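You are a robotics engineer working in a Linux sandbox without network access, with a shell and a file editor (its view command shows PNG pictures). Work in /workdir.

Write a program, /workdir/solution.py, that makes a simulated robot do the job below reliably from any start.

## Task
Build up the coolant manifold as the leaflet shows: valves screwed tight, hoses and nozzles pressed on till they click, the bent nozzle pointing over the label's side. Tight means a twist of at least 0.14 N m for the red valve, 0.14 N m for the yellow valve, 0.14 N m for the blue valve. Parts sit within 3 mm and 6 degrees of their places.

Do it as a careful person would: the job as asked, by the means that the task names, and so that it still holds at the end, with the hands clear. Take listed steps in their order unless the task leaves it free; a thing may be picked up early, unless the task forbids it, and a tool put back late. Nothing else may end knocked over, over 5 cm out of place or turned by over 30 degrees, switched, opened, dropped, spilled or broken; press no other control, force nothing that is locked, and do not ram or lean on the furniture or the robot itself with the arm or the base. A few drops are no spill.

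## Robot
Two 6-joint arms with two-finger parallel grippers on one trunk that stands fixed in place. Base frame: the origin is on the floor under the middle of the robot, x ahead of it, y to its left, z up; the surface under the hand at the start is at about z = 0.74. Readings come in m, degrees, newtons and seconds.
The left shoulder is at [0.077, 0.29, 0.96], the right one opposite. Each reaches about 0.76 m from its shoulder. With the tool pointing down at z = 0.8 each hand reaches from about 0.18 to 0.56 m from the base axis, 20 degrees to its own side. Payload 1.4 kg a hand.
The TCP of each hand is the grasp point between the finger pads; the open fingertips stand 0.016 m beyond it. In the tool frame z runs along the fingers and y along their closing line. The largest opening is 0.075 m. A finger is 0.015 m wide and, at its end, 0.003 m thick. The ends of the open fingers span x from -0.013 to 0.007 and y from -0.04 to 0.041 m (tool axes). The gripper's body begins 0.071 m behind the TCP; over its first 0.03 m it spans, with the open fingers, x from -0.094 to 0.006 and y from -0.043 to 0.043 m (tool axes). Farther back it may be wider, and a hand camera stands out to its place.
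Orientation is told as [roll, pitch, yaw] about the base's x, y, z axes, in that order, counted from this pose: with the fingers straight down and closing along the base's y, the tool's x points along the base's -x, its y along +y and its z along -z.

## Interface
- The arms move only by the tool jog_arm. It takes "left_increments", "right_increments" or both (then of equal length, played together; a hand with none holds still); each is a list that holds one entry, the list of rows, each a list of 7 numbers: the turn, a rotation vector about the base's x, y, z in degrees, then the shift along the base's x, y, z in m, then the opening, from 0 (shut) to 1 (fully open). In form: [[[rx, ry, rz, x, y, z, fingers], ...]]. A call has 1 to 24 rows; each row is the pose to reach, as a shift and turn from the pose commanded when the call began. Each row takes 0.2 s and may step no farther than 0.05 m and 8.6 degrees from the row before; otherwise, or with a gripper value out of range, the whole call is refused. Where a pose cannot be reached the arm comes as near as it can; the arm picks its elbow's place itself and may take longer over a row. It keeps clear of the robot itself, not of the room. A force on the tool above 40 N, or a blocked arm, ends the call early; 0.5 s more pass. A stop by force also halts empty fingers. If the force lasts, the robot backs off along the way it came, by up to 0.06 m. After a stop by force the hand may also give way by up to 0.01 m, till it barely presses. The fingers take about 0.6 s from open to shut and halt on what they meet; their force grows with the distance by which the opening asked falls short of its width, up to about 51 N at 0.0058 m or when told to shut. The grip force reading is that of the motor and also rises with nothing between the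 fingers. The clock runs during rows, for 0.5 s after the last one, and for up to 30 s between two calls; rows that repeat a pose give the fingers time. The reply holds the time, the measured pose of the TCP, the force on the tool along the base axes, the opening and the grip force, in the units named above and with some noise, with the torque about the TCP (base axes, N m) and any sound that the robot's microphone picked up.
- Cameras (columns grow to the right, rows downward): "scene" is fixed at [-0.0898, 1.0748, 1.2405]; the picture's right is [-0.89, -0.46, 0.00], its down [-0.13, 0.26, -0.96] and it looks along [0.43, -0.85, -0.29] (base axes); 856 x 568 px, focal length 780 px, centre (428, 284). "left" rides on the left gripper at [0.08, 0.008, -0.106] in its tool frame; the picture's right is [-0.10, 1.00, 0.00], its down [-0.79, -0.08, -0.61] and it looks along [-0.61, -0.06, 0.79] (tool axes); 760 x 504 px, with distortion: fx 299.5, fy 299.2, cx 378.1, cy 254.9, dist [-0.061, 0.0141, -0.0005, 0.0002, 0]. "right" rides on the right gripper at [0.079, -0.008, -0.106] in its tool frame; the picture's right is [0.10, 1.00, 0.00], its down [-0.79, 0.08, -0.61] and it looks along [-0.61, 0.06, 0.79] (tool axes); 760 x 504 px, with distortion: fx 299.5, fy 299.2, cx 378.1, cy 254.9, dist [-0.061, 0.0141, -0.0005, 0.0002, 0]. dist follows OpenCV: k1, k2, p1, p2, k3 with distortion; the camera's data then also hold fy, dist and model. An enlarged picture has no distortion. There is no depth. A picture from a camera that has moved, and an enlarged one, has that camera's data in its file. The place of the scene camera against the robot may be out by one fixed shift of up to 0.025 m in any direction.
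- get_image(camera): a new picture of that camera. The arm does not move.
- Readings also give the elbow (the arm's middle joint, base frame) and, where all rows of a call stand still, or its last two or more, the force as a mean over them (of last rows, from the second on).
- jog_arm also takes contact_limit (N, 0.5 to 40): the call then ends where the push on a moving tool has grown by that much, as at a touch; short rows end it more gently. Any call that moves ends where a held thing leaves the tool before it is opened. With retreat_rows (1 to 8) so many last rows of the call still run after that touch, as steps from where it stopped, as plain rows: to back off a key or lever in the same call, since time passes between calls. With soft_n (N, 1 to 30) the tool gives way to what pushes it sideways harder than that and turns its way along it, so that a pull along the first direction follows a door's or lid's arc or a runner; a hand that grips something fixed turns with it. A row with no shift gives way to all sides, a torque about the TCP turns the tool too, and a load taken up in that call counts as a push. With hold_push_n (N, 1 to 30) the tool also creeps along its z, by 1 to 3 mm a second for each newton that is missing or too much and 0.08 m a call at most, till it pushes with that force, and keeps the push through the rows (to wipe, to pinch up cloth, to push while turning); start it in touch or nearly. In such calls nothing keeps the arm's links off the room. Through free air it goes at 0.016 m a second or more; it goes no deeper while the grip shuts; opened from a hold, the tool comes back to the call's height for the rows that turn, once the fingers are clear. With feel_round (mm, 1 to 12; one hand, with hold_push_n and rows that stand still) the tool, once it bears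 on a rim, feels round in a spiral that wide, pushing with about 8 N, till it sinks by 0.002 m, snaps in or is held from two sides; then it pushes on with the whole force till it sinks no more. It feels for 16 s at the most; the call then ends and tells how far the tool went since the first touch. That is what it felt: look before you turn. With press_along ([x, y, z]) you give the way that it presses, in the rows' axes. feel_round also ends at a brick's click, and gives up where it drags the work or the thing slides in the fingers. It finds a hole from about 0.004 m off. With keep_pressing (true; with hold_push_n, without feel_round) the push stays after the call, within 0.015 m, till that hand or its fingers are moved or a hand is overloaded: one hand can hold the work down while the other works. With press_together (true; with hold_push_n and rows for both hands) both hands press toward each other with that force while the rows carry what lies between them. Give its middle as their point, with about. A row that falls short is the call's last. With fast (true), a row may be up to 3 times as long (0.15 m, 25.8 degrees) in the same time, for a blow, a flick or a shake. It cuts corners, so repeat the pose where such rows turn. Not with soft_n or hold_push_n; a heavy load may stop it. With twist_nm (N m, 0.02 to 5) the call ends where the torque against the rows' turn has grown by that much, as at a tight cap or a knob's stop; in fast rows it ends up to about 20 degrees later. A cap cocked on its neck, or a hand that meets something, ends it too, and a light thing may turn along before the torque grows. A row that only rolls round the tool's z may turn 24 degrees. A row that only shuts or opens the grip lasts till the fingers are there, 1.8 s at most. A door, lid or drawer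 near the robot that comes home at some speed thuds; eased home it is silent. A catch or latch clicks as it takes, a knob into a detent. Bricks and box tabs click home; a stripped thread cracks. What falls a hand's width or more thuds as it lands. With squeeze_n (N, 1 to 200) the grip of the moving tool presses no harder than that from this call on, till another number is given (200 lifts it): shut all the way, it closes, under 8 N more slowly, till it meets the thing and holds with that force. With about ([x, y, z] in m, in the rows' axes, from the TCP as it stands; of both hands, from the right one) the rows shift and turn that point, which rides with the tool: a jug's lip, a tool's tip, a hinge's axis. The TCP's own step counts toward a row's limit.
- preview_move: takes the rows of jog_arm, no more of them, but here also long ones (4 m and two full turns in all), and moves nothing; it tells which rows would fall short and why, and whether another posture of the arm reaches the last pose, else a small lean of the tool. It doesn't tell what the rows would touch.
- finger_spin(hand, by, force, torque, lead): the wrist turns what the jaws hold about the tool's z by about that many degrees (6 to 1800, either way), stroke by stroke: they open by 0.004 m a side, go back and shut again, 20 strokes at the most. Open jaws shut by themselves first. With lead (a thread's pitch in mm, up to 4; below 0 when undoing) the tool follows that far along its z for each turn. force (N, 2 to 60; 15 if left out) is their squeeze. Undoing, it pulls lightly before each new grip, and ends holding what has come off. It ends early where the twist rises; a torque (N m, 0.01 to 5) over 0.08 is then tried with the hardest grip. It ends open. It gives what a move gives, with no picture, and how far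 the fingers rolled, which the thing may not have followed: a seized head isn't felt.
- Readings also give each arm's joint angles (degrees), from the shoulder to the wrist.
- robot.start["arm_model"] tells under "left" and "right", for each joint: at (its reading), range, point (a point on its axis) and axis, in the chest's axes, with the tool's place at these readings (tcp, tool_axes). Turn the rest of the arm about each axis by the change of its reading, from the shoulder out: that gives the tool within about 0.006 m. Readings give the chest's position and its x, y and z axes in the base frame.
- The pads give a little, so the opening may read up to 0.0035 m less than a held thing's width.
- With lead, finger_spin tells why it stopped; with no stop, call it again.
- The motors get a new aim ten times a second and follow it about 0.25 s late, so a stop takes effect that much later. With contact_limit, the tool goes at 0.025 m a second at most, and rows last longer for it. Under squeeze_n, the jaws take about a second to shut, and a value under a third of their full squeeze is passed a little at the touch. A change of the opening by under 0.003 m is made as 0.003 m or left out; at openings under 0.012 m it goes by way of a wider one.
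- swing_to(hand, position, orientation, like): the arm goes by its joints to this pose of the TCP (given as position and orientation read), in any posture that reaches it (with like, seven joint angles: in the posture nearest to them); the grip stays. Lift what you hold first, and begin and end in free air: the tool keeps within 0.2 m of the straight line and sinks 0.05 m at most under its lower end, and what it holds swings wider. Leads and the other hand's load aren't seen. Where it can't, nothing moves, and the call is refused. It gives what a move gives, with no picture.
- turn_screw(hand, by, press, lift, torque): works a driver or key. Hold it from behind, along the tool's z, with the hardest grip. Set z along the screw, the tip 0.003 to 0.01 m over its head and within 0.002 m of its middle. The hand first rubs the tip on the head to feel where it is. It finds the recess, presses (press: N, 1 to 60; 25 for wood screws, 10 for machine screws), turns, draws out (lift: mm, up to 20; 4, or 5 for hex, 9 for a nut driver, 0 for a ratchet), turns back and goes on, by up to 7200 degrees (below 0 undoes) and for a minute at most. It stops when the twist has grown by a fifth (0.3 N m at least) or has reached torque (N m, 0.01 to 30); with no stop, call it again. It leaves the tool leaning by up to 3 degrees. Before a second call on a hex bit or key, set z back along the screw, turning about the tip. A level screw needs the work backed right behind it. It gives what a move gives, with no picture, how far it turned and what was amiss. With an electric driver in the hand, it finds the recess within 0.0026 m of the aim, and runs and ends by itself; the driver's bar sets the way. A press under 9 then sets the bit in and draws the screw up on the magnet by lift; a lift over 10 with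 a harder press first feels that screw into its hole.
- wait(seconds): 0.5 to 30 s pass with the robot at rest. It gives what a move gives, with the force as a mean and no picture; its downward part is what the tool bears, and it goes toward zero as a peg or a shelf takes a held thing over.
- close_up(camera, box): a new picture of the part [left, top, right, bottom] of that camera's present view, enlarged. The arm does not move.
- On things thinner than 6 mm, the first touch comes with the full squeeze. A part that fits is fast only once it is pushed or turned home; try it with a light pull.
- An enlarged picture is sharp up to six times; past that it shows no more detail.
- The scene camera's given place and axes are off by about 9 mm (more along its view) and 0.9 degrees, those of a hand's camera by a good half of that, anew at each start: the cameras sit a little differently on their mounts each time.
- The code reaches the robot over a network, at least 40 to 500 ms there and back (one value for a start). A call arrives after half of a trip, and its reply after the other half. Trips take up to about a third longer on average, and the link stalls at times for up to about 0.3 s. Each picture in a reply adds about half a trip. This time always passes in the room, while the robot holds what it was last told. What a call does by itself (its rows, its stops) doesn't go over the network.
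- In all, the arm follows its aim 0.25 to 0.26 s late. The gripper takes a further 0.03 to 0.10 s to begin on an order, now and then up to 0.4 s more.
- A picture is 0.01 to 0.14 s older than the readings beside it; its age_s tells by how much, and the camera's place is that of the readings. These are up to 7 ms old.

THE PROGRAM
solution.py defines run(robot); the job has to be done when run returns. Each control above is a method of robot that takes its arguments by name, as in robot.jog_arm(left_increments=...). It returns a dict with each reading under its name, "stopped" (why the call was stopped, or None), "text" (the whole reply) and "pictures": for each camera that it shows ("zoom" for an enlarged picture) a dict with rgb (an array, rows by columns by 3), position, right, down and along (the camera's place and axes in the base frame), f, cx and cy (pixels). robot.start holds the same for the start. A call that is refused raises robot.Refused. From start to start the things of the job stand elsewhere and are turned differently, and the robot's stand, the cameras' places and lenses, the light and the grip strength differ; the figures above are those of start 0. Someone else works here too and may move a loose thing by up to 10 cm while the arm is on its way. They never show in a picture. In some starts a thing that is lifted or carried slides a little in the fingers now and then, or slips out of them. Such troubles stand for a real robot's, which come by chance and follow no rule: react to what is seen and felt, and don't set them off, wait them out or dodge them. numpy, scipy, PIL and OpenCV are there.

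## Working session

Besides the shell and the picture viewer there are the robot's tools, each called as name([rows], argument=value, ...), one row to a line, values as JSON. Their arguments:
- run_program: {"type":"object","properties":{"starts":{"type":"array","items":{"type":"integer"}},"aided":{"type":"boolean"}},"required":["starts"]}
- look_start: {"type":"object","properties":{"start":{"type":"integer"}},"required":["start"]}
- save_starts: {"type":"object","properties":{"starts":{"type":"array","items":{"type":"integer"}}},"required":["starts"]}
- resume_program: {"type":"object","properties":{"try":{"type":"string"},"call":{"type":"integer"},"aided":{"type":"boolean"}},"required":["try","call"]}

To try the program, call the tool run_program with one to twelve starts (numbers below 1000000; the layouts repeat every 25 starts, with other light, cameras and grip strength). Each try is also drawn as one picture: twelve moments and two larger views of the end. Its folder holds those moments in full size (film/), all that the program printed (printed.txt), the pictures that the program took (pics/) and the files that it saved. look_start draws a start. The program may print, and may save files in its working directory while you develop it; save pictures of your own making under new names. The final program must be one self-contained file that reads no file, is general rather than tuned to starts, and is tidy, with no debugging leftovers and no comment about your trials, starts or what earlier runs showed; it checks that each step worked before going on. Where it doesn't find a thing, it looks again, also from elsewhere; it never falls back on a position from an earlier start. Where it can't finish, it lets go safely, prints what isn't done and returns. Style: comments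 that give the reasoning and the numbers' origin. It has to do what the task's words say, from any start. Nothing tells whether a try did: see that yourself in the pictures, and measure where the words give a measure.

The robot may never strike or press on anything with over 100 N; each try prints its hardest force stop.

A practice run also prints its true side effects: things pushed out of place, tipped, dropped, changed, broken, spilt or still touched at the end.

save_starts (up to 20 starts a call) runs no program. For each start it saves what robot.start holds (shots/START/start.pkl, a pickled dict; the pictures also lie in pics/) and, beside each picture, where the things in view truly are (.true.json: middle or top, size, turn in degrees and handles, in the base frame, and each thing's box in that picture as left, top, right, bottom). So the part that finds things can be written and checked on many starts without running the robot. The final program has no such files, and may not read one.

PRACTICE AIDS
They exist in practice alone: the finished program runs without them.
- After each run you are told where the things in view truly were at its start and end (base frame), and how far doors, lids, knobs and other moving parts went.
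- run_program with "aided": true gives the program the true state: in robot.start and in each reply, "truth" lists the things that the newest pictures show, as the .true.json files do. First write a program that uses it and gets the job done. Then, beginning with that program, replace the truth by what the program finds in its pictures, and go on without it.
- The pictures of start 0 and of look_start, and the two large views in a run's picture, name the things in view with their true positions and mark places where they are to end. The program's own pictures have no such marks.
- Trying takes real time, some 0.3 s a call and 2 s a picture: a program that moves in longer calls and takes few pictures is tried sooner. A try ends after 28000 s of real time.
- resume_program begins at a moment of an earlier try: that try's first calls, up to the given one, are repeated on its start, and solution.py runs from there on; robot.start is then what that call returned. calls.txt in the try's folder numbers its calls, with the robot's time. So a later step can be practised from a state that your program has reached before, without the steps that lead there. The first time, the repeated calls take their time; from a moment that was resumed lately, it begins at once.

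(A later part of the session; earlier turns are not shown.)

```bash
cd /workdir/dev; cat hands.py
```

```text
from job import *
#BEGIN

# ---- The steps of the work -----------------------------------------------------------------------------------------------

# A valve counts as tight at this twist (N m) over the arm's own friction: the task's 0.14, and 0.06 for the reading's
# scatter. The fingers' slip at a squeeze of 38 N limits it to about 0.4.
TIGHT = 0.2


class Hands(Eyes):
    """The single steps of the work."""

    def approach(self, kind, plan):
        """Go over a loose part and look at it, till what plan makes of that no longer changes. Gives that choice, and
        whether the last look has shown the part."""
        choice = plan(self.world, self.arms, kind)
        arm = choice.arm
        for _ in range(3):
            aimed, (outlook, gap) = choice.over, plan_outlook(self.world, kind, choice)
            arm.opening = gap / 0.075
            self.travel(arm, outlook, hold=3)
            measured = self.sight(arm, kind)
            choice = plan(self.world, [arm], kind, aimed)
            if not choice:
                raise Trouble('the %s lies otherwise than it seemed to' % kind.name)
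            if near(choice.over, aimed):
                break
        return choice, measured

    def drag(self, kind):
        """Draw a part that lies too far off some centimetres nearer, under a finger that presses on it with 2 N. It is then
        sought between where rolling and where sliding would have brought it."""
        choice = self.approach(kind, plan_drag)[0]
        arm, tool = choice.arm, choice.tool
        note('drag', kind.name, arm.hand, round(choice.cost, 1), 1000 * choice.pull, 'q', arm.ik(tool)[0].round())
        arm.opening = 0.0
        self.travel(arm, choice.over)
        arm.settle(shifted(tool, 0.012 * UP), tolerance=0.004, tries=2)
        note('  down', np.round(1000 * arm.miss(tool), 1), arm.force)
        peek(arm, 'down')
        path = np.array([arm.joints(P) for P in [tool, *between(tool, shifted(tool, choice.pull), 0.006)]])
        pressing = path + 2 * yielding(path, np.zeros((len(path), 3)))[0]
        arm.follow([path[0], pressing[0]], hold=1)
        note('  bears', np.round(1000 * arm.miss(tool), 1), arm.force)
        peek(arm, 'on')
        arm.follow(pressing, hold=1)
        note('  pulled', np.round(1000 * arm.miss(tool), 1), arm.force)
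        peek(arm, 'pulled')
        arm.line(shifted(arm.tool, 0.045 * UP), hold=1)
        self.note_place(kind, shifted(self.world.loose[kind], 0.7 * choice.pull))
        self.missed[kind] = 0
        if not self.sight(arm, kind):
            self.lost.add(kind)

    def pick(self, kind, plan):
        """Take a loose part by the grasp that plan gives, and lift it; gives the arm that holds it. The fingers come down
        in stages, each mended from the readings: to 22 mm (a part's thickness) over the grasp, to 8 mm, and home."""
        choice, measured = self.approach(kind, plan)
        arm = choice.arm
        T, tool, over = self.world.loose[kind], choice.tool, choice.over
        note('pick', kind.name, arm.hand, 'cost', round(choice.cost, 1), 'gap', round(choice.gap, 3), 'slant', round(np.degrees(np.arcsin(tool[2, 1]))), 'lean', round(np.degrees(np.arccos(-T[:3, 2] @ tool[:3, 2]))), 'skew', round(norm(rotvec((inv(T) @ choice.gripped)[:3, :3]))), 'q', arm.ik(tool)[0].round())
        arm.opening, way = choice.gap / 0.075, way_in(tool)
        if not near(arm.tool, over):
            self.travel(arm, over)
        # A slanted grasp scoops the part up. The lower finger has to touch it first, and to stay on the bench: if the
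        # upper one touches first, the part rolls under it and lifts the soft arm.
        scoop = abs(tool[2, 1]) > 0.15 and abs(T[2, 2]) < 0.7
        tool = shifted(tool, scoop * 0.2 * (choice.gap - choice.width) * np.sign(tool[2, 1]) * tool[:3, 1])
        start = max(0.022, (over[2, 3] - tool[2, 3]) - 0.025)
        for height, tolerance, tries in ((start, 0.002, 3), (0.008, 0.003, 1), (0.0, 0.0013, 2)):
            arm.settle(shifted(tool, height * way), tolerance=tolerance, tries=tries)
            note('  down', np.round(1000 * arm.miss(shifted(tool, height * way)), 1), self.latest['stopped'] or '', arm.force)
        peek(arm, 'down')
        if norm(arm.miss(tool)) > 0.015:
            self.missed[kind] += 1
            arm.line(over)
            raise Trouble('the fingers do not get down to the %s' % kind.name)
        if scoop:
            arm.play([arm.bearing(tool, np.zeros(3))(1.5)], hold=1)
            note('  bears', np.round(1000 * arm.miss(tool), 1), arm.force)
            for gap in np.arange(choice.gap - 0.004, choice.width - 0.002, -0.004):
                arm.grip(gap)
            peek(arm, 'closing')
        arm.grip(0.0, rows=3, squeeze_n=200)
        note('  shut', arm.gap, choice.width, np.round(1000 * arm.miss(tool), 1), arm.force)
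        peek(arm, 'shut')
        # The pads give 1.5 mm; where they are nearer together than that, they have only nipped the part's rim.
        if arm.gap < (choice.width - 0.0027 if scoop and kind.family == 'nozzle' else 0.003):
            arm.grip(choice.gap)
            arm.line(over)
            self.missed[kind] += 1
            if not measured:
                self.lost.add(kind)
            raise Trouble('the fingers missed the %s' % kind.name)
        arm.load, arm.hold = kind, inv(arm.tool) @ choice.gripped
        arm.hold[1, 3] -= apply(arm.hold, choice.height * UP)[1]
        del self.world.loose[kind]
        arm.line(shifted(arm.tool, 0.06 * UP), step=0.012, hold=2)
        self.check_load(arm)
        peek(arm, 'lifted')
        return arm

    def lay_aside(self, arm):
        """Lay the held part on a free place before the manifold, turned so that it can be taken for fitting. If the hand
        can't lay it flat, one end goes down first. The fingers open only a little till they are off it, so as not to roll
        it."""
        kind = arm.load
        for pitch in (0, -15, 15, -30, 30, -50, 50):
            T = plan_laying(self.world, self.arms, arm, kind, arm.hold, pitch)
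            if T is not None:
                break
        else:
            raise Trouble('there is no room to lay the %s down' % kind.name)
        tool = T @ inv(arm.hold)
        note('lay', kind.name, 1000 * apply(T, kind.middle), 'heading', round(np.degrees(np.arctan2(T[1, 2], T[0, 2]))), 'q', arm.ik(tool)[0].round())
        self.travel(arm, shifted(tool, 0.035 * UP), hold=1)
        for height in (0.012, 0.005, 0.001):
            arm.settle(shifted(tool, height * UP), tolerance=0.001, tries=1)
        note('  laid', np.round(1000 * arm.miss(tool), 1), arm.force)
        arm.relax()
        self.check_load(arm)
        self.note_place(kind, settled(kind, arm.tool @ arm.hold))
        arm.load, self.missed[kind] = None, 0
        self.laid[kind] += 1
        arm.grip(arm.gap + 0.007, rows=2)
        arm.opening = min(1.0, (arm.gap + 0.010) / 0.075)
        arm.line(shifted(arm.tool, 0.045 * way_in(arm.tool)), step=0.012)

    def put(self, arm):
        """Set the held part into its port or onto its ball, see that it has gone in, and let it stand there; a nozzle is
        pressed home at once. The mouths take about 1.5 mm of error, so the aim is renewed from 12 and from 4 mm over
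        them."""
        kind = arm.load
        self.feel(arm, arm.look(apply(arm.tool @ arm.hold, kind.points), 0.008))
        cost, turn = fitting(self.world, arm, kind, inv(arm.hold)[None])
        note('put', kind.name, cost, turn)
        if not np.isfinite(cost[0]):
            raise Trouble('the %s cannot be fitted as it is held' % kind.name)
        M, seat = self.world.manifold, seat_of(kind) @ about_z(turn[0])
        mouth, rest, arm.clicked = DEPTHS[kind.family], RESTS[kind.family], False
        short, back = 0.0, -unit((M @ seat @ inv(arm.hold))[:3, 2] * [1, 1, 0])

        def goal(height):
            return shifted(M @ seat @ inv(arm.hold), height * UP + short * back)

        def go(height, **options):
            arm.settle(goal(height), point=arm.hold[:3, 3], **options)
            self.check_load(arm)
            note('  at %.0f' % (1000 * height), 1000 * error(), arm.force, 'click' * arm.clicked)

        def error():
            return (arm.tool @ arm.hold - M @ seat)[:3, 3]

        self.travel(arm, goal(mouth + 0.028), hold=1)
        go(mouth + 0.012, tolerance=0.003, tries=2)
        M = self.aim(arm, M)
        # A picture is least sure along its line of sight, so that is the way along which further tries are spread.
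        for short in np.array([0.6 * (kind.family != 'valve'), 1.8, 3.0, -1.0, 1.0, -2.2]) / 1000:
            go(mouth + 0.004, tolerance=0.001, tries=3)
            M = self.aim(arm, M)
            for _ in range(3):
                go(mouth + 0.0015, tolerance=0.0009, tries=2)
                if norm((error() - short * back)[:2]) < 0.0012:
                    break
            for height in np.linspace(mouth, rest - 0.002, 4 if kind.family == 'hose' else 3)[1:]:
                go(height, tolerance=0.0005, tries=1)
            # Friction may hold the soft arm up before the part is down; a few newtons settle that.
            for force in (2, 4):
                if error()[2] > rest + 0.0015:
                    press = arm.bearing(goal(rest), arm.hold[:3, 3])
                    arm.play([press(force)] * 2 + [press(0.5)], hold=1)
                    note('  nudged', force, 1000 * error(), arm.force, 'click' * arm.clicked)
            M = self.aim(arm, M, apart=False)
            off = error()
            note('  in?', 1000 * off)
            # On the rim it stands 4 mm or more higher than when it is in; beside the seat it is over 5 mm off.
            if arm.clicked or off[2] < rest + 0.0025 and norm(off[:2]) < 0.005:
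                if kind.family == 'nozzle':
                    self.press(arm, M @ seat)
                return self.let_go(arm, M, kind.round)
            arm.line(shifted(arm.tool, (mouth + 0.005 - off[2]) * UP), hold=1)
        arm.line(shifted(arm.tool, 0.03 * UP))
        raise Trouble('the %s does not go onto its seat' % kind.name)

    def let_go(self, arm, M, judge=True):
        """Let go of a part on its seat, and judge it if it has clicked."""
        kind, turn = arm.load, turn_of(inv(M) @ arm.tool @ arm.hold)
        if arm.clicked and kind.family != 'valve':
            self.fast.add(kind)
        self.world.placed[kind] = seat_of(kind) @ about_z(turn) if kind in self.fast else resting(kind, turn)
        self.last_seen[kind], arm.load = apply(arm.tool @ arm.hold, kind.middle), None
        arm.relax()
        arm.grip(TOP_GAP, rows=2)
        if judge and kind in self.fast:
            self.gauge(arm, kind, M)
            self.approve(arm, kind)

    def approve(self, arm, kind, metres=0.0018, degrees=2.5):
        """A part is done if it has clicked, and was seen to sit and to point right. What is left of the task's 3 mm and
        6 degrees is for the picture's error."""
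        T = self.world.placed[kind]
        sits, points = (T - seat_of(kind))[2, 3] < metres, kind.round or abs(off_turn(kind, turn_of(T))) < degrees
        if kind in self.fast and sits and points:
            self.world.built[kind] = seat_of(kind) @ about_z(turn_of(self.world.placed.pop(kind)))
            self.withdraw(arm)
        return kind in self.world.built

    def withdraw(self, arm):
        """Take the open fingers off a standing part; 55 mm is more than any part stands up between them."""
        arm.line(shifted(arm.tool, 0.055 * way_out(arm.tool)), step=0.012)

    def straddle(self, arm, kind, G, M):
        """Bring the open fingers round a standing part, to the grasp G in its frame. The part is measured on the way and
        there; gives the manifold's pose as this arm sees it."""
        def goal():
            return M @ shifted(seat_of(kind), (self.world.placed[kind] - seat_of(kind))[2, 3] * UP) @ G

        if not near(arm.tool, goal(), 0.03, 35):
            for other in self.arms:
                if norm((other.tool - goal())[:3, 3]) < 0.05:
                    self.withdraw(other)
            out = way_out(goal()) * (kind.length - G[2, 3] + 0.025)
            arm.opening = WIDE_GAP / 0.075
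            self.travel(arm, shifted(goal(), out), hold=3)
            M = self.gauge(arm, kind, M)
            arm.opening = TOP_GAP / 0.075
            arm.settle(shifted(goal(), 0.5 * out), tolerance=0.003, tries=2)
        arm.line(goal(), step=0.01, hold=2)
        if arm.miss(goal())[2] > 0.012:
            self.withdraw(arm)
            raise Trouble('a finger has come down on the %s' % kind.name)
        return self.gauge(arm, kind, M)

    def nearest_arm(self, kind):
        place = apply(self.world.manifold, seat_of(kind)[:3, 3])
        return min(self.arms, key=lambda arm: norm(arm.tool[:3, 3] - place))

    def screw(self, kind):
        """Turn a valve down stroke by stroke, till the fingers slip on it under a twist over the one asked for, and it is
        seen to be down. A leaning hand can't roll about the valve's axis, so all joints carry it round."""
        plan = plan_screwing(self.world, self.arms, kind, self.nearest_arm(kind))
        if not plan:
            raise Trouble('there is no room to turn the %s' % kind.name)
        arm, lean, first, last = plan
        note('screw', kind.name, arm.hand, lean, first, last)
        M, seat = self.world.manifold, seat_of(kind)

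        def height():
            return (self.world.placed[kind] - seat)[2, 3]

        def facing():
            return turn_of(inv(M) @ arm.tool @ pose(DOWN))

        def hold(heading):
            return grasp(heading, lean, TOP_HOLDS['valve'], across=-0.006)

        def sweep(to, below=0.0, **options):
            """Turn the hand about the valve to this heading; gives the twist that it meets there."""
            nonlocal heading
            headings = np.linspace(heading, to, 2 + int(abs(to - heading) / 7.8))[1:]
            tool = M @ shifted(seat, (height() - below) * UP) @ hold(headings)
            heading = to if arm.follow(arm.ik(tool)[0], **options) else facing()
            return arm.twist((M @ seat)[:3, 3])

        def stroke(free, squeeze):
            """One stroke, pressing 1.5 mm down so that the thread takes; whether it ended tight. Slipping fingers walk off
            the valve, so within 1.2 mm of home the twist is read every 35 degrees. It has to be high twice running."""
            sweep(first, hold=1)
            arm.opening, high, options = 0.0, 0, dict(first=2, squeeze_n=squeeze)
            while heading > last + 5 and high < 2:
                leg = min(heading - last, 15 if high else max(35, 360 * (height() - 0.0012) / PITCH))
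                twist = sweep(heading - leg, 0.0015, hold=1, **options) - free
                note('  leg', round(leg), round(twist, 2), arm.gap, arm.force, 1000 * (arm.tool - M @ seat @ grasp(heading, lean, TOP_HOLDS['valve'] + height(), across=-0.006))[:3, 3])
                if arm.gap < 0.012:
                    break
                high, options = high + 1 if twist > TIGHT else 0, {}
                self.world.placed[kind][2, 3] -= np.clip(height(), 0, PITCH * leg / 360)
            arm.grip(VALVE_GAP)
            return high == 2

        heading = gauged = np.clip(facing(), last + 30, first - 30)
        M = self.straddle(arm, kind, hold(heading), M)
        # What the open hand meets is the joints' friction. The squeeze (N) goes up only if the valve won't come tight.
        free = np.clip(sweep(heading - 25, hold=1), 0, 0.15)
        note('  free', round(free, 2))
        for squeeze in (38, 38, 45, 50, 50):
            tight = any(stroke(free, squeeze) for _ in range(2 + int(height() / PITCH * 360 / (first - last))))
            sweep(gauged, hold=2)
            M = self.gauge(arm, kind, M)
            if tight and height() < 0.0015:
                self.world.built[kind] = seat
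                del self.world.placed[kind]
                return self.withdraw(arm)
            self.world.placed[kind][2, 3] = seat[2, 3] + np.clip(height(), 0, 0.006)
        raise Trouble('the %s does not come tight' % kind.name)

    def press(self, arm, seat):
        """Press the held part down in ever harder pulses, up to the task's 30 N, till it clicks; a hose needs more than a
        nozzle. If it never clicks, a pull of 6 N tells whether it is fast all the same: a loose part comes up with the
        hand. A nozzle gives to a pull by some millimetres, so it gets a last push after that."""
        kind, point = arm.load, arm.hold[:3, 3]
        before = apply(arm.tool, point)
        press = arm.bearing(pose(arm.tool[:3, :3], arm.tool[:3, 3] + (seat[:3, 3] - before) * [1, 1, 0]), point)
        for force in (14, 18, 22, 26, 30)[kind.family == 'hose':]:
            arm.play([press(force)] * 3 + [press(1)])
            note('  pressed', force, 1000 * (apply(arm.tool, point) - before), arm.force, 'click' * arm.clicked, arm.gap)
            self.check_load(arm)
            if arm.clicked or kind in self.fast:
                return
            if seat[2, 3] - apply(arm.tool, point)[2] > 0.008:
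                break
        low = apply(arm.tool, point)[2]
        arm.play([press(0), press(-3), press(-6)], hold=2, step=0.02)
        note('  pulled', round(1000 * (apply(arm.tool, point)[2] - low), 1), arm.force, self.latest['stopped'] or '', arm.gap)
        self.check_load(arm)
        if apply(arm.tool, point)[2] - low > 0.006:
            self.world.placed.pop(kind, None)
            arm.line(shifted(arm.tool, 0.02 * UP), hold=2)
            raise Trouble('the %s came off at a light pull' % kind.name)
        arm.play([press(0)] + [press(18)] * 3 + [press(1)])
        self.fast.add(kind)

    def press_from_above(self, kind):
        """Take a part that stands on its ball from above, turn it to point as it should, and press it home. A long turn
        takes several grips."""
        M, height = self.world.manifold, TOP_HOLDS[kind.family]
        for _ in range(6):
            plan = plan_pressing(self.world, self.arms, kind, turn_of(self.world.placed[kind]), self.nearest_arm(kind))
            if not plan:
                break
            arm, lean, start, low, high = plan
            note('above', kind.name, arm.hand, lean, start, low, high)
            M = self.straddle(arm, kind, grasp(start, lean, height, 0.007), M)
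            if self.approve(arm, kind):
                return
            T = self.world.placed[kind]
            turn = 0.0 if kind.round else np.clip(-off_turn(kind, turn_of(T)), low - start, high - start)
            upright = M @ pose(p=T[:3, 3])
            arm.settle(upright @ grasp(start, lean, height, 0.007), tolerance=0.0012, tries=3)
            arm.load, arm.hold, arm.clicked = kind, inv(arm.tool) @ upright @ about_z(turn_of(T)), False
            arm.grip(0.0, rows=3, squeeze_n=200)
            note('  shut', arm.gap, 'turn', round(turn, 1), 1000 * arm.miss(upright @ grasp(start, lean, height, 0.007)))
            self.check_load(arm)
            if abs(turn) > 1:
                tool = upright @ about_z(np.linspace(0, turn, 2 + int(abs(turn) / 7))[1:]) @ inv(upright) @ arm.tool
                arm.follow(arm.ik(shifted(tool, -0.001 * UP))[0], hold=2)
            if kind not in self.fast or (T - seat_of(kind))[2, 3] > 0.001:
                self.press(arm, M @ seat_of(kind))
            self.let_go(arm, M)
            if kind in self.world.built:
                return
        raise Trouble('the %s does not come to sit and point right' % kind.name)


# ---- The job -------------------------------------------------------------------------------------------------------------

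# A part takes two to six steps, and a few more for each time that it is moved or slips. This many mean it won't work.
TRIES = 30


class Job(Hands):
    """The order of the work, and what to do when a step fails."""

    def move_aside(self, kind):
        """Take the part in whatever way is safest, and lay it down where it is easy to take for fitting."""
        self.lay_aside(self.pick(kind, plan_any))

    def make_room(self, kind, place):
        """Move the loose part that lies nearest to this place, other than this kind; 0.16 m is the length of the hand."""
        distances = {other: norm(apply(T, other.middle) - place) for other, T in self.world.loose.items()}
        for other in sorted(distances, key=distances.get):
            if other is not kind and distances[other] < 0.16 and plan_any(self.world, self.arms, other):
                return self.move_aside(other)
        raise Trouble('no hand can get at the %s' % kind.name)

    def seat_blocked(self, kind):
        """Whether no hand has room at this part's seat, at any lean at which the part can be taken off the bench."""
        costs = [lean_costs(self.world, arm, kind, HOLDS[kind.family][0] / 1000) for arm in self.arms]
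        return np.isinf(np.array(costs)[:, LEANS > kind.tilt - 40]).all()

    def pick_early(self):
        """Fetch, while that is still easy, one part that the parts fitted before it would put out of reach."""
        waiting = [kind for kind in KINDS if kind not in self.world.built]
        for n, kind in enumerate(waiting):
            if n and kind in self.world.loose:
                later = self.world.supposing(built={other: seat_of(other) for other in waiting[:n]})
                now, then = plan_any(self.world, self.arms, kind), plan_any(later, self.arms, kind)
                if now and (not then or then.cost > now.cost + 3):
                    note('early', kind.name, now.cost, then and then.cost)
                    self.move_aside(kind)
                    return True
        return False

    def advance(self, kind, tries):
        """One step toward having this part fast, from wherever it is now."""
        world = self.world
        for arm in self.arms:
            if arm.load:
                return self.lay_aside(arm)
        for other in KINDS:
            if other in self.lost and (other is kind or not self.vain[other]):
                return self.search(other)
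        if kind in world.placed:
            return self.screw(kind) if kind.family == 'valve' else self.press_from_above(kind)
        if not tries and kind in COLUMNS[0]:
            for _ in range(4):
                if not self.pick_early():
                    break
        # A risky grasp for fitting is taken only once laying the part down has not helped. Over 0.63 m from both
        # shoulders, the fingers can no longer come down steeply enough to pass a lying part's axis.
        direct, other = plan_direct(world, self.arms, kind), plan_any(world, self.arms, kind)
        note('next', kind.name, direct and round(direct.cost, 1), other and round(other.cost, 1))
        far = min(norm((self.last_seen[kind] - shoulder)[:2]) for shoulder in SHOULDER.values()) > 0.63
        if direct and direct.cost < 20 + 12 * self.laid[kind]:
            self.put(self.pick(kind, plan_direct))
        elif far and (not other or other.cost + 5 * self.missed[kind] > 20) and plan_drag(world, self.arms, kind):
            self.drag(kind)
        elif not other:
            self.make_room(kind, self.last_seen[kind])
        elif self.seat_blocked(kind):
            self.make_room(kind, apply(world.manifold, seat_of(kind)[:3, 3]) - [0.08, 0, 0])
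        else:
            self.move_aside(kind)

    def fit_part(self, kind):
        """Work on a part till it is done. A step that could not even begin may rest on a false reading of where the
        part is, so it is sought anew. The third such step ends the work, as does a search in vain from all places."""
        idle = 0
        for tries in range(TRIES):
            if kind in self.world.built or idle == 3 or self.vain[kind] >= len(ELSEWHERE):
                break
            clock = self.latest['time']
            try:
                self.advance(kind, tries)
            except Trouble as trouble:
                print('Trying again: %s.' % trouble)
                note('TROUBLE', trouble)
                if self.latest['time'] == clock:
                    idle += 1
                    self.lost.add(kind)
            checkpoint(self, '%03d' % STATE['n'])
        if kind not in self.world.built:
            raise Trouble('the %s could not be fitted' % kind.name)

    def inspect(self, kind):
        """A last look at a nozzle, with the fingertips 45 mm over it. If a later step has moved it, it no longer counts as
        done; as this is a second measurement of a part that has passed, it is given more of the tolerance."""
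        tools = self.world.manifold @ seat_of(kind) @ grasp(np.arange(-40, 41, 20.0), 20.0, 0.05, 0.06)
        arm = max(self.arms, key=lambda arm: arm.ik(tools)[1].max() + 10 * (arm is self.nearest_arm(kind)))
        arm.opening = 1.0
        self.travel(arm, tools[arm.ik(tools)[1].argmax()], hold=3)
        self.world.placed[kind] = self.world.built.pop(kind)
        self.gauge(arm, kind, self.world.manifold)
        self.approve(arm, kind, 0.003, 4.2)

    def build(self):
        """The leaflet's order: valves, hoses, nozzles. A nozzle in its place vouches for all that is under it."""
        for kind in KINDS:
            self.fit_part(kind)
        for kind in NOZZLES:
            try:
                self.inspect(kind)
            except Trouble as trouble:
                print('At the last look: %s.' % trouble)
                note('TROUBLE', trouble)
            self.fit_part(kind)

    def free_hand(self, arm):
        """Lay a held part down; where no place is found, lower it as far as there is room and let go of it there. Fingers
        that stand round a part on its seat are opened and taken off it."""
        if arm.load:
            try:
                return self.lay_aside(arm)
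            except Trouble as trouble:
                print('While laying a part down: %s.' % trouble)
        if arm.load:
            tools = shifted(arm.tool, np.outer(np.arange(0, 0.5, 0.004), -UP))
            room = self.world.clearance(arm, tools, np.vstack([hand_balls(arm.gap), balls_of(arm.load, arm.hold)]))
            arm.line(tools[max(0, (room > 0).argmin() - 1)], hold=1)
        elif not any(norm(arm.tool[:3, 3] - self.last_seen[kind]) < 0.05 for kind in self.world.placed):
            return
        arm.load = None
        arm.grip(TOP_GAP, rows=2)
        self.withdraw(arm)

    def wind_up(self):
        """However far the work has got: leave the hands empty and clear of it, and say what is not done."""
        for step, arm in itertools.product((self.free_hand, self.park), self.arms):
            try:
                step(arm)
            except Trouble as trouble:
                print('While taking the %s hand away: %s.' % (arm.hand, trouble))
        undone = [kind.name for kind in KINDS if kind not in self.world.built]
        print('Not done: the %s.' % ', the '.join(undone) if undone else 'All nine parts are fitted and checked.')


def run(robot):
    job = Job(robot)
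    try:
        job.survey()
        job.build()
    except Exception as trouble:  # Whatever has gone wrong, the hands still have to let go and get clear.
        print('The work ends early: %s.' % trouble)
        note(traceback.format_exc())
    job.wind_up()
```

```bash
cd /workdir/dev; cat plan.py
```

```text
from world import *
#BEGIN

# ---- Choosing grasps -----------------------------------------------------------------------------------------------------

# Choices are made by cost. Each term is scaled to be about 1 where it is a nuisance and 10 where it gets risky.

# From the shapes: how deep a part sits in what takes it (a valve's thread, a socket over its ball), how far over that
# it rests when merely set on, and the thread's pitch, which is a valve's descent over its turns.
DEPTHS = {'valve': 0.009, 'hose': 0.0122, 'nozzle': 0.0122}
RESTS = {'valve': 0.005, 'hose': 0.001, 'nozzle': 0.007}
PITCH = 0.0015
# Heights (mm) along a part at which it is a plain cylinder; the first is the best for fitting it.
HOLDS = {'valve': (40, 17), 'hose': (20.5, 36.5, 8, 52.5, 68.5), 'nozzle': (8.5, 6.5)}
# For work from above: the heights of a valve's body, of a hose's second link and of a nozzle's socket, and gaps that
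# leave 9 mm to each side of a standing part, or 15 mm on the way to it.
TOP_HOLDS = {'valve': 0.040, 'hose': 0.0365, 'nozzle': 0.010}
VALVE_GAP, TOP_GAP, WIDE_GAP = 0.042, 0.040, 0.052
# The middle of the pads along the tool's x, and the fingertips' corners, from the spans that the task gives.
PAD = -0.003
TIP_CORNERS = np.array([[x, side, 0.016] for x in (-0.011, 0.006) for side in (-1, 1)])
# The leans at which a part can be held for fitting; beyond 85 degrees the camera would meet the bench.
LEANS = np.arange(15, 86, 5.0)
COLUMNS = [list(column) for column in zip(VALVES, HOSES, NOZZLES)]


def holds_of(kind):
    """The heights at which this part can be held; its last 15 mm are the ball."""
    return [height / 1000 for height in HOLDS[kind.family] if height < kind.length * 1000 - 15]


def column_of(kind):
    return next(column for column in COLUMNS if kind in column)


def seat_of(kind):
    """Where the part belongs, in the manifold's frame."""
    column = column_of(kind)
    below = column[:column.index(kind)]
    height = sum(part.length - DEPTHS[part.family] for part in below) - DEPTHS[kind.family]
    return pose(p=PORTS[column[0].colour] + height * UP)


def resting(kind, turn=0.0):
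    """Where the part stands before it is fast."""
    return shifted(seat_of(kind) @ about_z(turn), RESTS[kind.family] * UP)


def grasp(heading, lean, height, depth=0.005, across=PAD):
    """The tool's pose in a part's frame when the axis, at this height, lies this deep between the pads. At a lean of 0 the
    fingers point along the part toward its foot; at 90 they point across it, with the camera toward the foot."""
    R = aiming(heading, lean)
    return pose(R, np.multiply.outer(height, UP) - R @ [across, 0, depth])


def balls_of(kind, H):
    """A part at H in the tool frame, as balls along its axis."""
    z = np.linspace(0.009, kind.length - 0.007, 6)
    radii = 0.014 if kind.family == 'valve' else 0.011, 0.012, 0.008 if kind.round else 0.018
    return np.c_[apply(H, np.outer(z, UP)), np.interp(z / kind.length, [0, 0.6, 1], radii)]


def margin_of(arm, tool):
    """The margin to the joints' limits at these tool poses and 45 mm over them, from where the hand comes down."""
    return np.minimum(arm.ik(tool)[1], arm.ik(shifted(tool, 0.045 * UP))[1])


def lowest_corner(tool, gap):
    """The height of the fingertips' lowest corner, with the pads this far apart (the tips are 3.3 mm thick)."""
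    half = np.broadcast_to(gap / 2 + 0.0033, tool.shape[:-2])
    corners = TIP_CORNERS * np.stack([np.ones_like(half), half, np.ones_like(half)], -1)[..., None, :]
    return tool[..., 2, 3] + np.einsum('...ij,...j->...i', corners, tool[..., 2, :3]).min(-1)


def way_in(tool):
    """The way to come in between the fingers: as near to the vertical as the plane midway between them allows."""
    closing = tool[..., :3, 1]
    return unit(UP - closing * closing[..., 2:])


def way_out(tool):
    """The way to take open fingers off a standing part: upward and back along themselves."""
    return unit(UP - tool[..., :3, 2])


def pinches(kind, G):
    """Whether a finger would meet the fan's blade or the bent nozzle's spout before it meets the socket, whose radius is 11
    mm. The points (mm) are their outermost ones."""
    if kind.round:
        return np.zeros(len(G), bool)
    points = ([[x, s * y, z] for x in (-3, 3) for s in (-1, 1) for y, z in ((11.5, 32), (13.5, 36), (16, 40), (15.6, 43))]
              if kind.colour == 'yellow' else [[-x, y, z] for x in (12, 17, 21.7) for y in (-4, 4) for z in (26, 33)])
    P = apply(inv(G), np.array(points) / 1000) * 1000
    covered = (P[..., 2] < 17) & (P[..., 0] < 7) & (P[..., 0] > -12 - (16 - P[..., 2]) * 83 / 87)
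    return (covered & (np.abs(P[..., 1]) > 10.7)).any(1)


class Choice:
    """One of the grasps, by an arm. The fingers come down from over to tool, opened to gap, and shut to width at this
    height on the part's axis; as they shut, the part swings round to the pose gripped. A drag goes on by pull."""

    def __init__(self, cost, arm, gap, grasps, k):
        self.cost, self.arm, self.gap = cost, arm, gap
        self.width, self.height, self.pull = grasps.width[k], grasps.height[k], grasps.pull[k]
        self.tool, self.gripped = grasps.T @ grasps.G[k], grasps.T @ grasps.swing[k]
        top = apply(grasps.T, grasps.kind.points)[:, 2].max()
        self.over = shifted(self.tool, max(0.045, top + 0.02 - lowest_corner(self.tool, gap)) * UP)


def cheapest(choices):
    return min((choice for choice in choices if choice), key=lambda choice: choice.cost, default=None)


class Grasps:
    """Ways to take a part at pose T. The fingers close across its axis or, on a short lying part, end to end. They may
    come slanted, one lower than the other, or skewed to the part, which then swings into line as they shut."""

    def __init__(self, kind, T, skews=(0,)):
        self.kind, self.T = kind, T
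        down = -T[2, :3]
        self.floor, lying = apply(T, kind.points)[:, 2].min(), abs(down[2]) < 0.7
        below = np.degrees(np.arctan2(down[1], down[0]))
        if lying:
            tilt, flip, lean, height, skew = grid(range(-42, 43, 6), (0, 1), range(45, 156, 5), holds_of(kind), skews)
            heading, lean = below + tilt + 180 * flip, lean * (1 - 2 * flip)
        else:
            heading, lean, height, skew = grid(range(0, 360, 10), range(-20, 71, 5), holds_of(kind), [0])
        G = grasp(heading, lean, height, 0.004)
        width = np.where((kind.family == 'valve') & (height < 0.024), 0.0278, 0.022)
        # End to end, a part has to leave 10 mm of the 75 mm opening. Such grasps are marked by having no lean.
        if lying and kind.length < 0.065:
            roll, yaw, slope, flip = grid(range(-50, 51, 5), (-10, 0, 10), (-10, 0, 10), (-90, 90))
            R = aiming(below + roll, 90) @ turned(UP, flip + yaw) @ turned([1.0, 0, 0], slope)
            G = np.concatenate([G, pose(R, kind.middle - R @ [0.0, 0, 0.004])])
            width, lean, height, skew = (np.r_[old, np.full(len(R), new)] for old, new in (
                (width, kind.length), (lean, np.nan), (height, kind.length / 2), (skew, 0)))
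        # Back off along the fingers till their tips, once shut, just clear the bench; they must still pass the axis.
        tool = T @ G
        back = np.maximum(0, (self.floor + 0.0008 - lowest_corner(tool, width)) / np.maximum(-tool[:, 2, 2], 0.05))
        G[:, :3, 3] -= G[:, :3, 2] * back[:, None]
        sine, cosine = np.abs(np.sin(np.radians(lean))), np.abs(np.cos(np.radians(lean)))
        overlap = np.where(np.isnan(lean), 0.014 - back, (0.012 - back) * sine + 0.008 * cosine)
        keep = (overlap > 0.001) & (tool[:, 2, 2] < -0.3) & (np.isnan(lean) | ~pinches(kind, G))
        keep &= (skew == 0) | (np.abs(height - kind.length / 2) < 0.016)
        self.lean, self.height, self.width, skew = lean[keep], height[keep], width[keep], skew[keep]
        middle = pose(p=np.outer(self.height, UP))
        self.swing = middle @ pose(turned(down, skew)) @ inv(middle)
        self.G, self.pull = self.swing @ G[keep], np.zeros((len(skew), 3))
        self.span = (self.width + 0.024 * np.abs(np.sin(np.radians(skew)))) / np.cos(np.radians(skew))
        slant = np.degrees(np.arcsin(np.abs(tool[keep, 2, 1]))) * lying
        self.shallow = 8 * ramp(overlap[keep], 0.007, 0.001) ** 2
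        self.cost = 0.02 * slant ** 2 + self.shallow + 8 * np.isnan(self.lean)
        self.cost += (0.012 if kind.family == 'nozzle' else 0.005) * skew ** 2 + (skew != 0)
        if not lying and kind.family == 'nozzle':
            self.cost += 0.3 * np.abs(self.lean - 15)

    def best(self, world, arm, extra):
        """The cheapest of these grasps for this arm, or None. Room is dear to work out, so that is done in the order of the
        other costs. The fingers get 14 mm of play round the part or, in a tight place, 8 mm."""
        tool = self.T @ self.G
        margin = margin_of(arm, tool)
        cost = np.where(margin > 1.5, self.cost + extra + 12 * ramp(margin, 14, 1.5) ** 2, np.inf)
        cost += 10 * sum(near(tool, T, 0.15, 25) for T in world.blocked)
        order, best = np.argsort(cost)[:np.isfinite(cost).sum()], None
        for batch in np.array_split(order, 1 + len(order) // 60):
            if not len(batch) or best and cost[batch[0]] > best.cost:
                break
            for span, (play, penalty) in itertools.product(set(self.span[batch]), ((0.014, 0.0), (0.008, 4.0))):
                pick, gap = batch[self.span[batch] == span], min(0.075, span + play)
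                balls, way = padded(hand_balls(gap)), way_in(tool[pick])
                sunk = np.maximum(0, self.floor - lowest_corner(tool[pick], gap))
                at = shifted(tool[pick], way * (sunk / way[:, 2])[:, None])
                rooms = [world.clearance(arm, shifted(at, lift), balls, [self.kind], floor=False)
                         for lift in (0, 0.02 * way, 0.05 * UP, 0.1 * UP)]
                room, low = np.min(rooms, 0), (apply(at, balls[:, :3])[..., 2] - balls[:, 3] - self.floor).min(-1)
                penalty += 15 * ramp(room, 0.007, 0.0) ** 2 + 6 * ramp(np.min(rooms[2:], 0), 0.03, 0.005)
                total = np.where((room > 0) & (low > -0.002), cost[pick] + penalty, np.inf)
                if np.isfinite(total.min()):
                    best = cheapest([best, Choice(total.min(), arm, gap, self, pick[total.argmin()])])
        return best


class Drags(Grasps):
    """Ways to draw a lying part nearer: with the hand nearly level, the back of a shut finger is laid on the part.
    A round part rolls along at half the finger's pace, so the pull is under twice what the tip reaches beyond it."""

    def __init__(self, kind, T, arm):
        self.kind, self.T, self.floor = kind, T, apply(T, kind.points)[:, 2].min()
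        out = apply(T, kind.middle) - SHOULDER[arm.hand]
        headings = np.degrees(np.arctan2(out[1], out[0])) + np.arange(-30, 31, 10)
        leans, beyonds = range(40, 73, 4), range(8, 33, 4)
        heading, lean, roll, beyond, self.height = grid(headings, leans, (-90, 90), beyonds, holds_of(kind))
        top = apply(T, np.outer(self.height, UP)) + 0.011 * UP
        R = aiming(heading, lean) @ turned(UP, roll)
        touch = np.c_[0 * beyond - 4, -np.sign(R[:, 2, 1]) * finger_thickness(beyond), 16 - beyond] / 1000
        self.G = inv(T) @ pose(R, top) @ pose(p=-touch)
        self.pull = -unit(R[:, :, 2] * [1, 1, 0]) * (2 * beyond[:, None] - 4) / 1000
        self.swing, self.width, self.span = pose(p=0 * touch), 0 * beyond, 0 * beyond
        self.cost = 0.8 * (32 - beyond) + 100 * np.abs(self.height - 0.45 * kind.length) + 0.05 * np.abs(lean - 60)
        self.cost[lowest_corner(T @ self.G, 0.0) < self.floor + 0.006] = np.inf


def fitting(world, arm, kind, G):
    """For parts held by the grasps G: the cost of this arm's best way to put them on their seat, and their turn then."""
    seat = world.manifold @ seat_of(kind)
    turns = np.arange(0, 360, 10.0)
    tool = (seat @ about_z(turns))[None] @ G[:, None]
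    q, margin = arm.ik(np.stack([tool, shifted(tool, 0.04 * UP)]))
    margin = margin.min(0)
    cost = np.where(margin > 3, 12 * ramp(margin, 18, 3) ** 2 + np.abs(q[0, ..., 4:]) @ [0.05, 0.02], np.inf)
    if not kind.round:
        cost += 0.02 * np.abs(off_turn(kind, turns))
    ok = np.isfinite(cost)
    room = world.clearance(arm, tool[ok], padded(hand_balls(0.036)), column_of(kind))
    cost[ok] += np.where(room > 0.002, 15 * ramp(room, 0.015, 0.002) ** 2, np.inf)
    return cost.min(1), turns[cost.argmin(1)]


def off_turn(kind, turn):
    """How far a nozzle is turned from where it should point; the fan looks the same after half a turn."""
    period = 180 if kind.colour == 'yellow' else 360
    return (turn + period / 2) % period - period / 2


def lean_costs(world, arm, kind, height):
    """The cost of fitting a part that is held at this height, for each of LEANS; 45 degrees both shows and presses well."""
    return fitting(world, arm, kind, grasp(0, LEANS, height))[0] + 0.15 * np.abs(LEANS - 45)


def unlike(tool, aimed):
    """The cost of changing from the grasp over which the hand already stands."""
    return 0.0 if aimed is None else 0.15 * norm(rotvec(tool[:, :3, :3] @ aimed[:3, :3].T), axis=1)


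def plan_any(world, arms, kind, aimed=None):
    """The safest way to take the part at all: near its middle, and so that the hand can lay it flat."""
    grasps = Grasps(kind, world.loose[kind], (-30, -15, 0, 15, 30))
    extra = 60 * np.abs(grasps.height - 0.45 * kind.length) + unlike(grasps.T @ grasps.G, aimed)
    extra += 0.2 * np.fmax(0, np.abs(np.abs(grasps.lean) - 90) - 50)
    return cheapest(grasps.best(world, arm, extra) for arm in arms)


def plan_drag(world, arms, kind, aimed=None):
    """The best way to draw the part nearer, with room for the hand and for the part all the way."""
    choices = []
    for arm in arms:
        drags = Drags(kind, world.loose[kind], arm)
        tool, extra = drags.T @ drags.G, np.full(len(drags.G), np.inf)
        ok = arm.ik(tool)[1] > 1.5
        room = world.clearance(arm, shifted(tool[ok], drags.pull[ok]), padded(hand_balls(0.0)), [kind], floor=False)
        room = np.minimum(room, world.distance(apply(drags.T, kind.middle) + drags.pull[ok], [kind]) - 0.008)
        extra[ok] = np.where(room > 0, 15 * ramp(room, 0.01, 0.0) ** 2, np.inf)
        choices.append(drags.best(world, arm, extra + unlike(tool, aimed)))
    return cheapest(choices)


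def plan_direct(world, arms, kind, aimed=None):
    """The best way to take the part so that the same hand can fit it, with its camera on the socket's side."""
    grasps, choices = Grasps(kind, world.loose[kind]), []
    for arm in arms:
        extra = np.full(len(grasps.G), np.inf)
        for height in set(grasps.height[grasps.lean > 0]):
            if kind.family != 'valve' or height > 0.024:
                costs = lean_costs(world, arm, kind, height) + 150 * abs(height - HOLDS[kind.family][0] / 1000)
                for lean, cost in zip(LEANS, costs):
                    extra[(grasps.lean == lean) & (grasps.height == height)] = cost
        # Fingertips that stand out over 5 mm below the part would meet what it goes onto.
        extra[lowest_corner(grasps.G, grasps.width) < -0.0052] = np.inf
        choices.append(grasps.best(world, arm, extra + grasps.shallow + unlike(grasps.T @ grasps.G, aimed)))
    return cheapest(choices)


def in_sight(world, arm, tool, kind, T, without):
    """For each tool pose, the share of the axis of a part at T that nothing hides from the hand's camera."""
    eye = (tool @ arm.mount)[:, None, None, :3, 3]
    axis = apply(T, np.outer(np.linspace(0.1, 0.9, 5) * kind.length, UP))
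    rays = axis + (eye - axis) * np.linspace(0.06, 0.9, 22)[:, None, None]
    return ramp(world.distance(rays, without).min(1), -0.003, 0.005).mean(1)


def plan_outlook(world, kind, choice):
    """The pose and gap from which to look at a part: over the grasp, where the errors are those of the grasp, unless
    from there the part is hidden, seen end on or has the manifold behind it. The fingers open, to be out of the picture."""
    arm, T, over, gap = choice.arm, world.loose[kind], choice.over, min(0.075, choice.gap + 0.025)
    turn, lift, upright = grid((0, -20, 20, -40, 40, -70, 70), (0, 0.04, 0.08), (0, 0.5, 1))
    middle, raising = apply(T, kind.middle), Rotation.align_vectors([-UP], [over[:3, 2]])[0].as_rotvec(degrees=True)
    tool = pose(turned(UP, turn) @ turned(raising, upright), middle + np.outer(lift, UP)) @ shifted(over, -middle)
    sight = middle - (tool @ arm.mount)[:, :3, 3]
    behind = middle + sight * (TABLE + 0.002 - middle[2]) / np.minimum(sight[:, 2:], -0.01)
    cost = 0.01 * np.abs(turn) + 8 * lift + 0.02 * upright * norm(raising)
    cost += 3 * ramp(in_sight(world, arm, tool, kind, T, [kind]), 0.7, 0)
    cost += 2 * ramp(distance_to(world.solids(KINDS), behind), 0.008, -0.005)
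    cost += 2 * ramp(np.abs(unit(sight) @ T[:3, 2]), 0.85, 0.97)
    room = world.clearance(arm, tool, padded(hand_balls(gap)))
    cost += np.where((arm.ik(tool)[1] > 1) & (room > 0.008), 1.5 * ramp(room, 0.02, 0.008), np.inf)
    return (tool[cost.argmin()], gap) if np.isfinite(cost.min()) else (over, choice.gap)


def settled(kind, T):
    """How a part comes to lie that is let go of at T."""
    across, middle = unit(np.cross(UP, T[:3, 2])), apply(T, kind.middle)
    middle[2] = kind.height
    tipping = rot(across * (kind.tilt - np.degrees(np.arccos(T[2, 2]))))
    return pose(tipping @ T[:3, :3], middle) @ pose(p=-kind.middle)


def plan_laying(world, arms, arm, kind, H, pitch):
    """Where to let go of a part that this arm holds at H, pitched so far from how it will lie, so that it can then be taken
    for fitting: its pose, or None. The places lie between the robot and the manifold, where both arms reach well."""
    x, y, heading = grid(np.arange(0.27, 0.44, 0.03), np.arange(-0.32, 0.33, 0.04), np.arange(0, 360, 15))
    centred = pose(turned(UP, heading) @ rot([0, kind.tilt, 0]), np.c_[x, y, np.full_like(x, TABLE + 0.011)])
    lying = centred @ pose(p=-kind.middle)
    height, later = HOLDS[kind.family][0] / 1000, np.full(len(x), 60.0)
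    for other in arms:
        for lean, cost in zip(LEANS, lean_costs(world, other, kind, height)):
            if lean > kind.tilt - 42 and np.isfinite(cost):
                tool = lying @ grasp(0, lean, height)
                later = np.minimum(later, cost + 40 * ramp(margin_of(other, tool), 25, 0) ** 2)
    room = world.distance(apply(lying, np.outer(np.linspace(0, kind.length, 4), UP)), [kind]).min(1)
    ports = norm(lying[:, None, :2, 3] - apply(world.manifold, list(PORTS.values()))[:, :2], axis=2).min(1)
    later += np.where(room > 0.025, 15 * ramp(room, 0.07, 0.025) + 8 * ramp(ports, 0.18, 0.1), np.inf)
    later += 10 * norm(lying[:, :2, 3] - arm.tool[:2, 3], axis=1)
    # Of the rolls about its axis, those that leave the fingers level and upright; a nozzle rocks back from 30 degrees.
    rolls = np.arange(0, 360, 15.0)
    rests = np.array(kind.rolls if kind.colour == 'blue' else (0, 180))
    rock = 0 * rolls if kind.round else np.abs((rolls[:, None] - rests + 180) % 360 - 180).min(1)
    T = (centred @ pose(rot([0, pitch, 0])) @ pose(p=-kind.middle))[:, None] @ about_z(rolls)
    tool = T @ inv(H)
    # The part comes down till it or an opening finger meets the bench; in the second case it has a little way to fall.
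    foot = apply(T[0], kind.points)[..., 2].min(1)
    lift = TABLE - np.minimum(foot, lowest_corner(tool[0], arm.gap + 0.008))
    T, tool, fall = shifted(T, np.outer(lift, UP)), shifted(tool, np.outer(lift, UP)), foot + lift - TABLE
    margin = margin_of(arm, tool)
    cost = later[:, None] + 0.01 * rock ** 2 + 1500 * fall + 20 * (1 + tool[..., 2, 2]) + 12 * ramp(margin, 14, 3) ** 2
    balls = padded(hand_balls(min(0.075, arm.gap + 0.02)))
    low = (apply(tool[0], balls[:, :3])[..., 2] - balls[:, 3])[:, balls[:, 2] < -0.02].min(1)
    cost[(margin < 3) | (tool[..., 2, 2] > -0.4) | (low < TABLE)] = np.inf
    order = np.argsort(cost, axis=None)[:min(600, np.isfinite(cost).sum())]
    T, tool, cost = T.reshape(-1, 4, 4)[order], tool.reshape(-1, 4, 4)[order], cost.ravel()[order]
    clear = world.clearance(arm, tool, balls, [kind], floor=False) > 0.008
    # A dozen of the best get the full test.
    T, cost = T[clear][:48:4], cost[clear][:48:4]
    for k, candidate in enumerate(T):
        then = plan_direct(world.supposing(loose={kind: settled(kind, candidate)}), arms, kind)
        cost[k] += then.cost if then else 100
    return T[cost.argmin()] if len(T) else None


def sweeps(world, arm, kind, gap):
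    """The unbroken ranges of heading through which this arm can turn about a standing part: (lean, headings, joints)."""
    leans, headings = np.arange(5, 61, 5.0), np.arange(-180, 181, 5.0)
    lean, heading = grid(leans, headings)
    tool = world.manifold @ seat_of(kind) @ grasp(heading, lean, TOP_HOLDS[kind.family])
    q, margin = arm.ik(tool)
    ok = (margin > 7) & (np.abs(q[:, 4]) < 60)
    ok[ok] = world.clearance(arm, tool[ok], padded(hand_balls(gap)), column_of(kind)) > 0.004
    for lean, row, joints in zip(leans, ok.reshape(len(leans), -1), q.reshape(len(leans), -1, 6)):
        for first, end in np.flatnonzero(np.diff(np.r_[0, row, 0])).reshape(-1, 2):
            yield lean, headings[first:end], joints[first:end]


def plan_screwing(world, arms, kind, present):
    """The arm, lean and end headings of the longest stroke; the arm that is there already gets 25 degrees' credit."""
    plans = [(headings[-1] - headings[0] - 0.8 * lean + 25 * (arm is present), arm, lean, headings[-1], headings[0])
             for arm in arms for lean, headings, _ in sweeps(world, arm, kind, VALVE_GAP) if len(headings) > 6]
    return max(plans, key=lambda plan: plan[0])[1:] if plans else None


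def plan_pressing(world, arms, kind, turn, present):
    """A grasp from above on a part that stands at this turn, from which it can be turned right (or nearer to that) and
    pressed hard: the arm, lean, heading, and the least and the greatest heading that it may be turned to."""
    plans, needed = [], 0.0 if kind.round else -off_turn(kind, turn)
    for arm in arms:
        for lean, headings, q in sweeps(world, arm, kind, TOP_GAP):
            # At both ends of the turn, the hand needs a way in or out, and a view of the part.
            tool, column = arm.fk(q), column_of(kind)
            half_out, out = (shifted(tool, far * way_out(tool)) for far in (0.025, 0.055))
            room = np.minimum(world.clearance(arm, half_out, padded(hand_balls(TOP_GAP)), column),
                              world.clearance(arm, out, padded(hand_balls(WIDE_GAP)), column))
            way = 20 * ramp(room, 0.01, -0.005) ** 2 + 20 * ramp(arm.ik(out)[1], 5, -5)
            way += 15 * ramp(in_sight(world, arm, tool, kind, world.manifold @ seat_of(kind), column), 0.6, 0.2)
            # It presses best where it is stiff, and the commands for 26 N have to lie within the joints' limits.
            per_newton, give = yielding(q, np.zeros((len(q), 3)))
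            wound = q + 26 * per_newton
            spare = np.minimum(wound - LIMITS[:, 0], LIMITS[:, 1] - wound).min(1)
            pressing = 2 * give + 10 * ramp(spare, 4, -8) + np.abs(q[:, 4:]) @ [0.05, 0.01]
            ends = np.clip(headings + needed, headings[0], headings[-1])
            short = np.abs(ends - headings - needed)
            cost = way + np.interp(ends, headings, way + pressing) + 0.3 * short + 15 * (short > 0.5)
            cost += 6 * (arm is not present) + 0.02 * np.abs(q - arm.q).max(1)
            cost += 4 * ramp(np.minimum(ends - headings[0], headings[-1] - ends), 15, 0)
            for error in (-8, 8):
                cost[pinches(kind, grasp(headings - turn + error, lean, TOP_HOLDS[kind.family], 0.007))] = np.inf
            plans.append((cost.min(), arm, lean, headings[cost.argmin()], headings[0], headings[-1]))
    best = min(plans, key=lambda plan: plan[0], default=[np.inf])
    return best[1:] if np.isfinite(best[0]) else None
```

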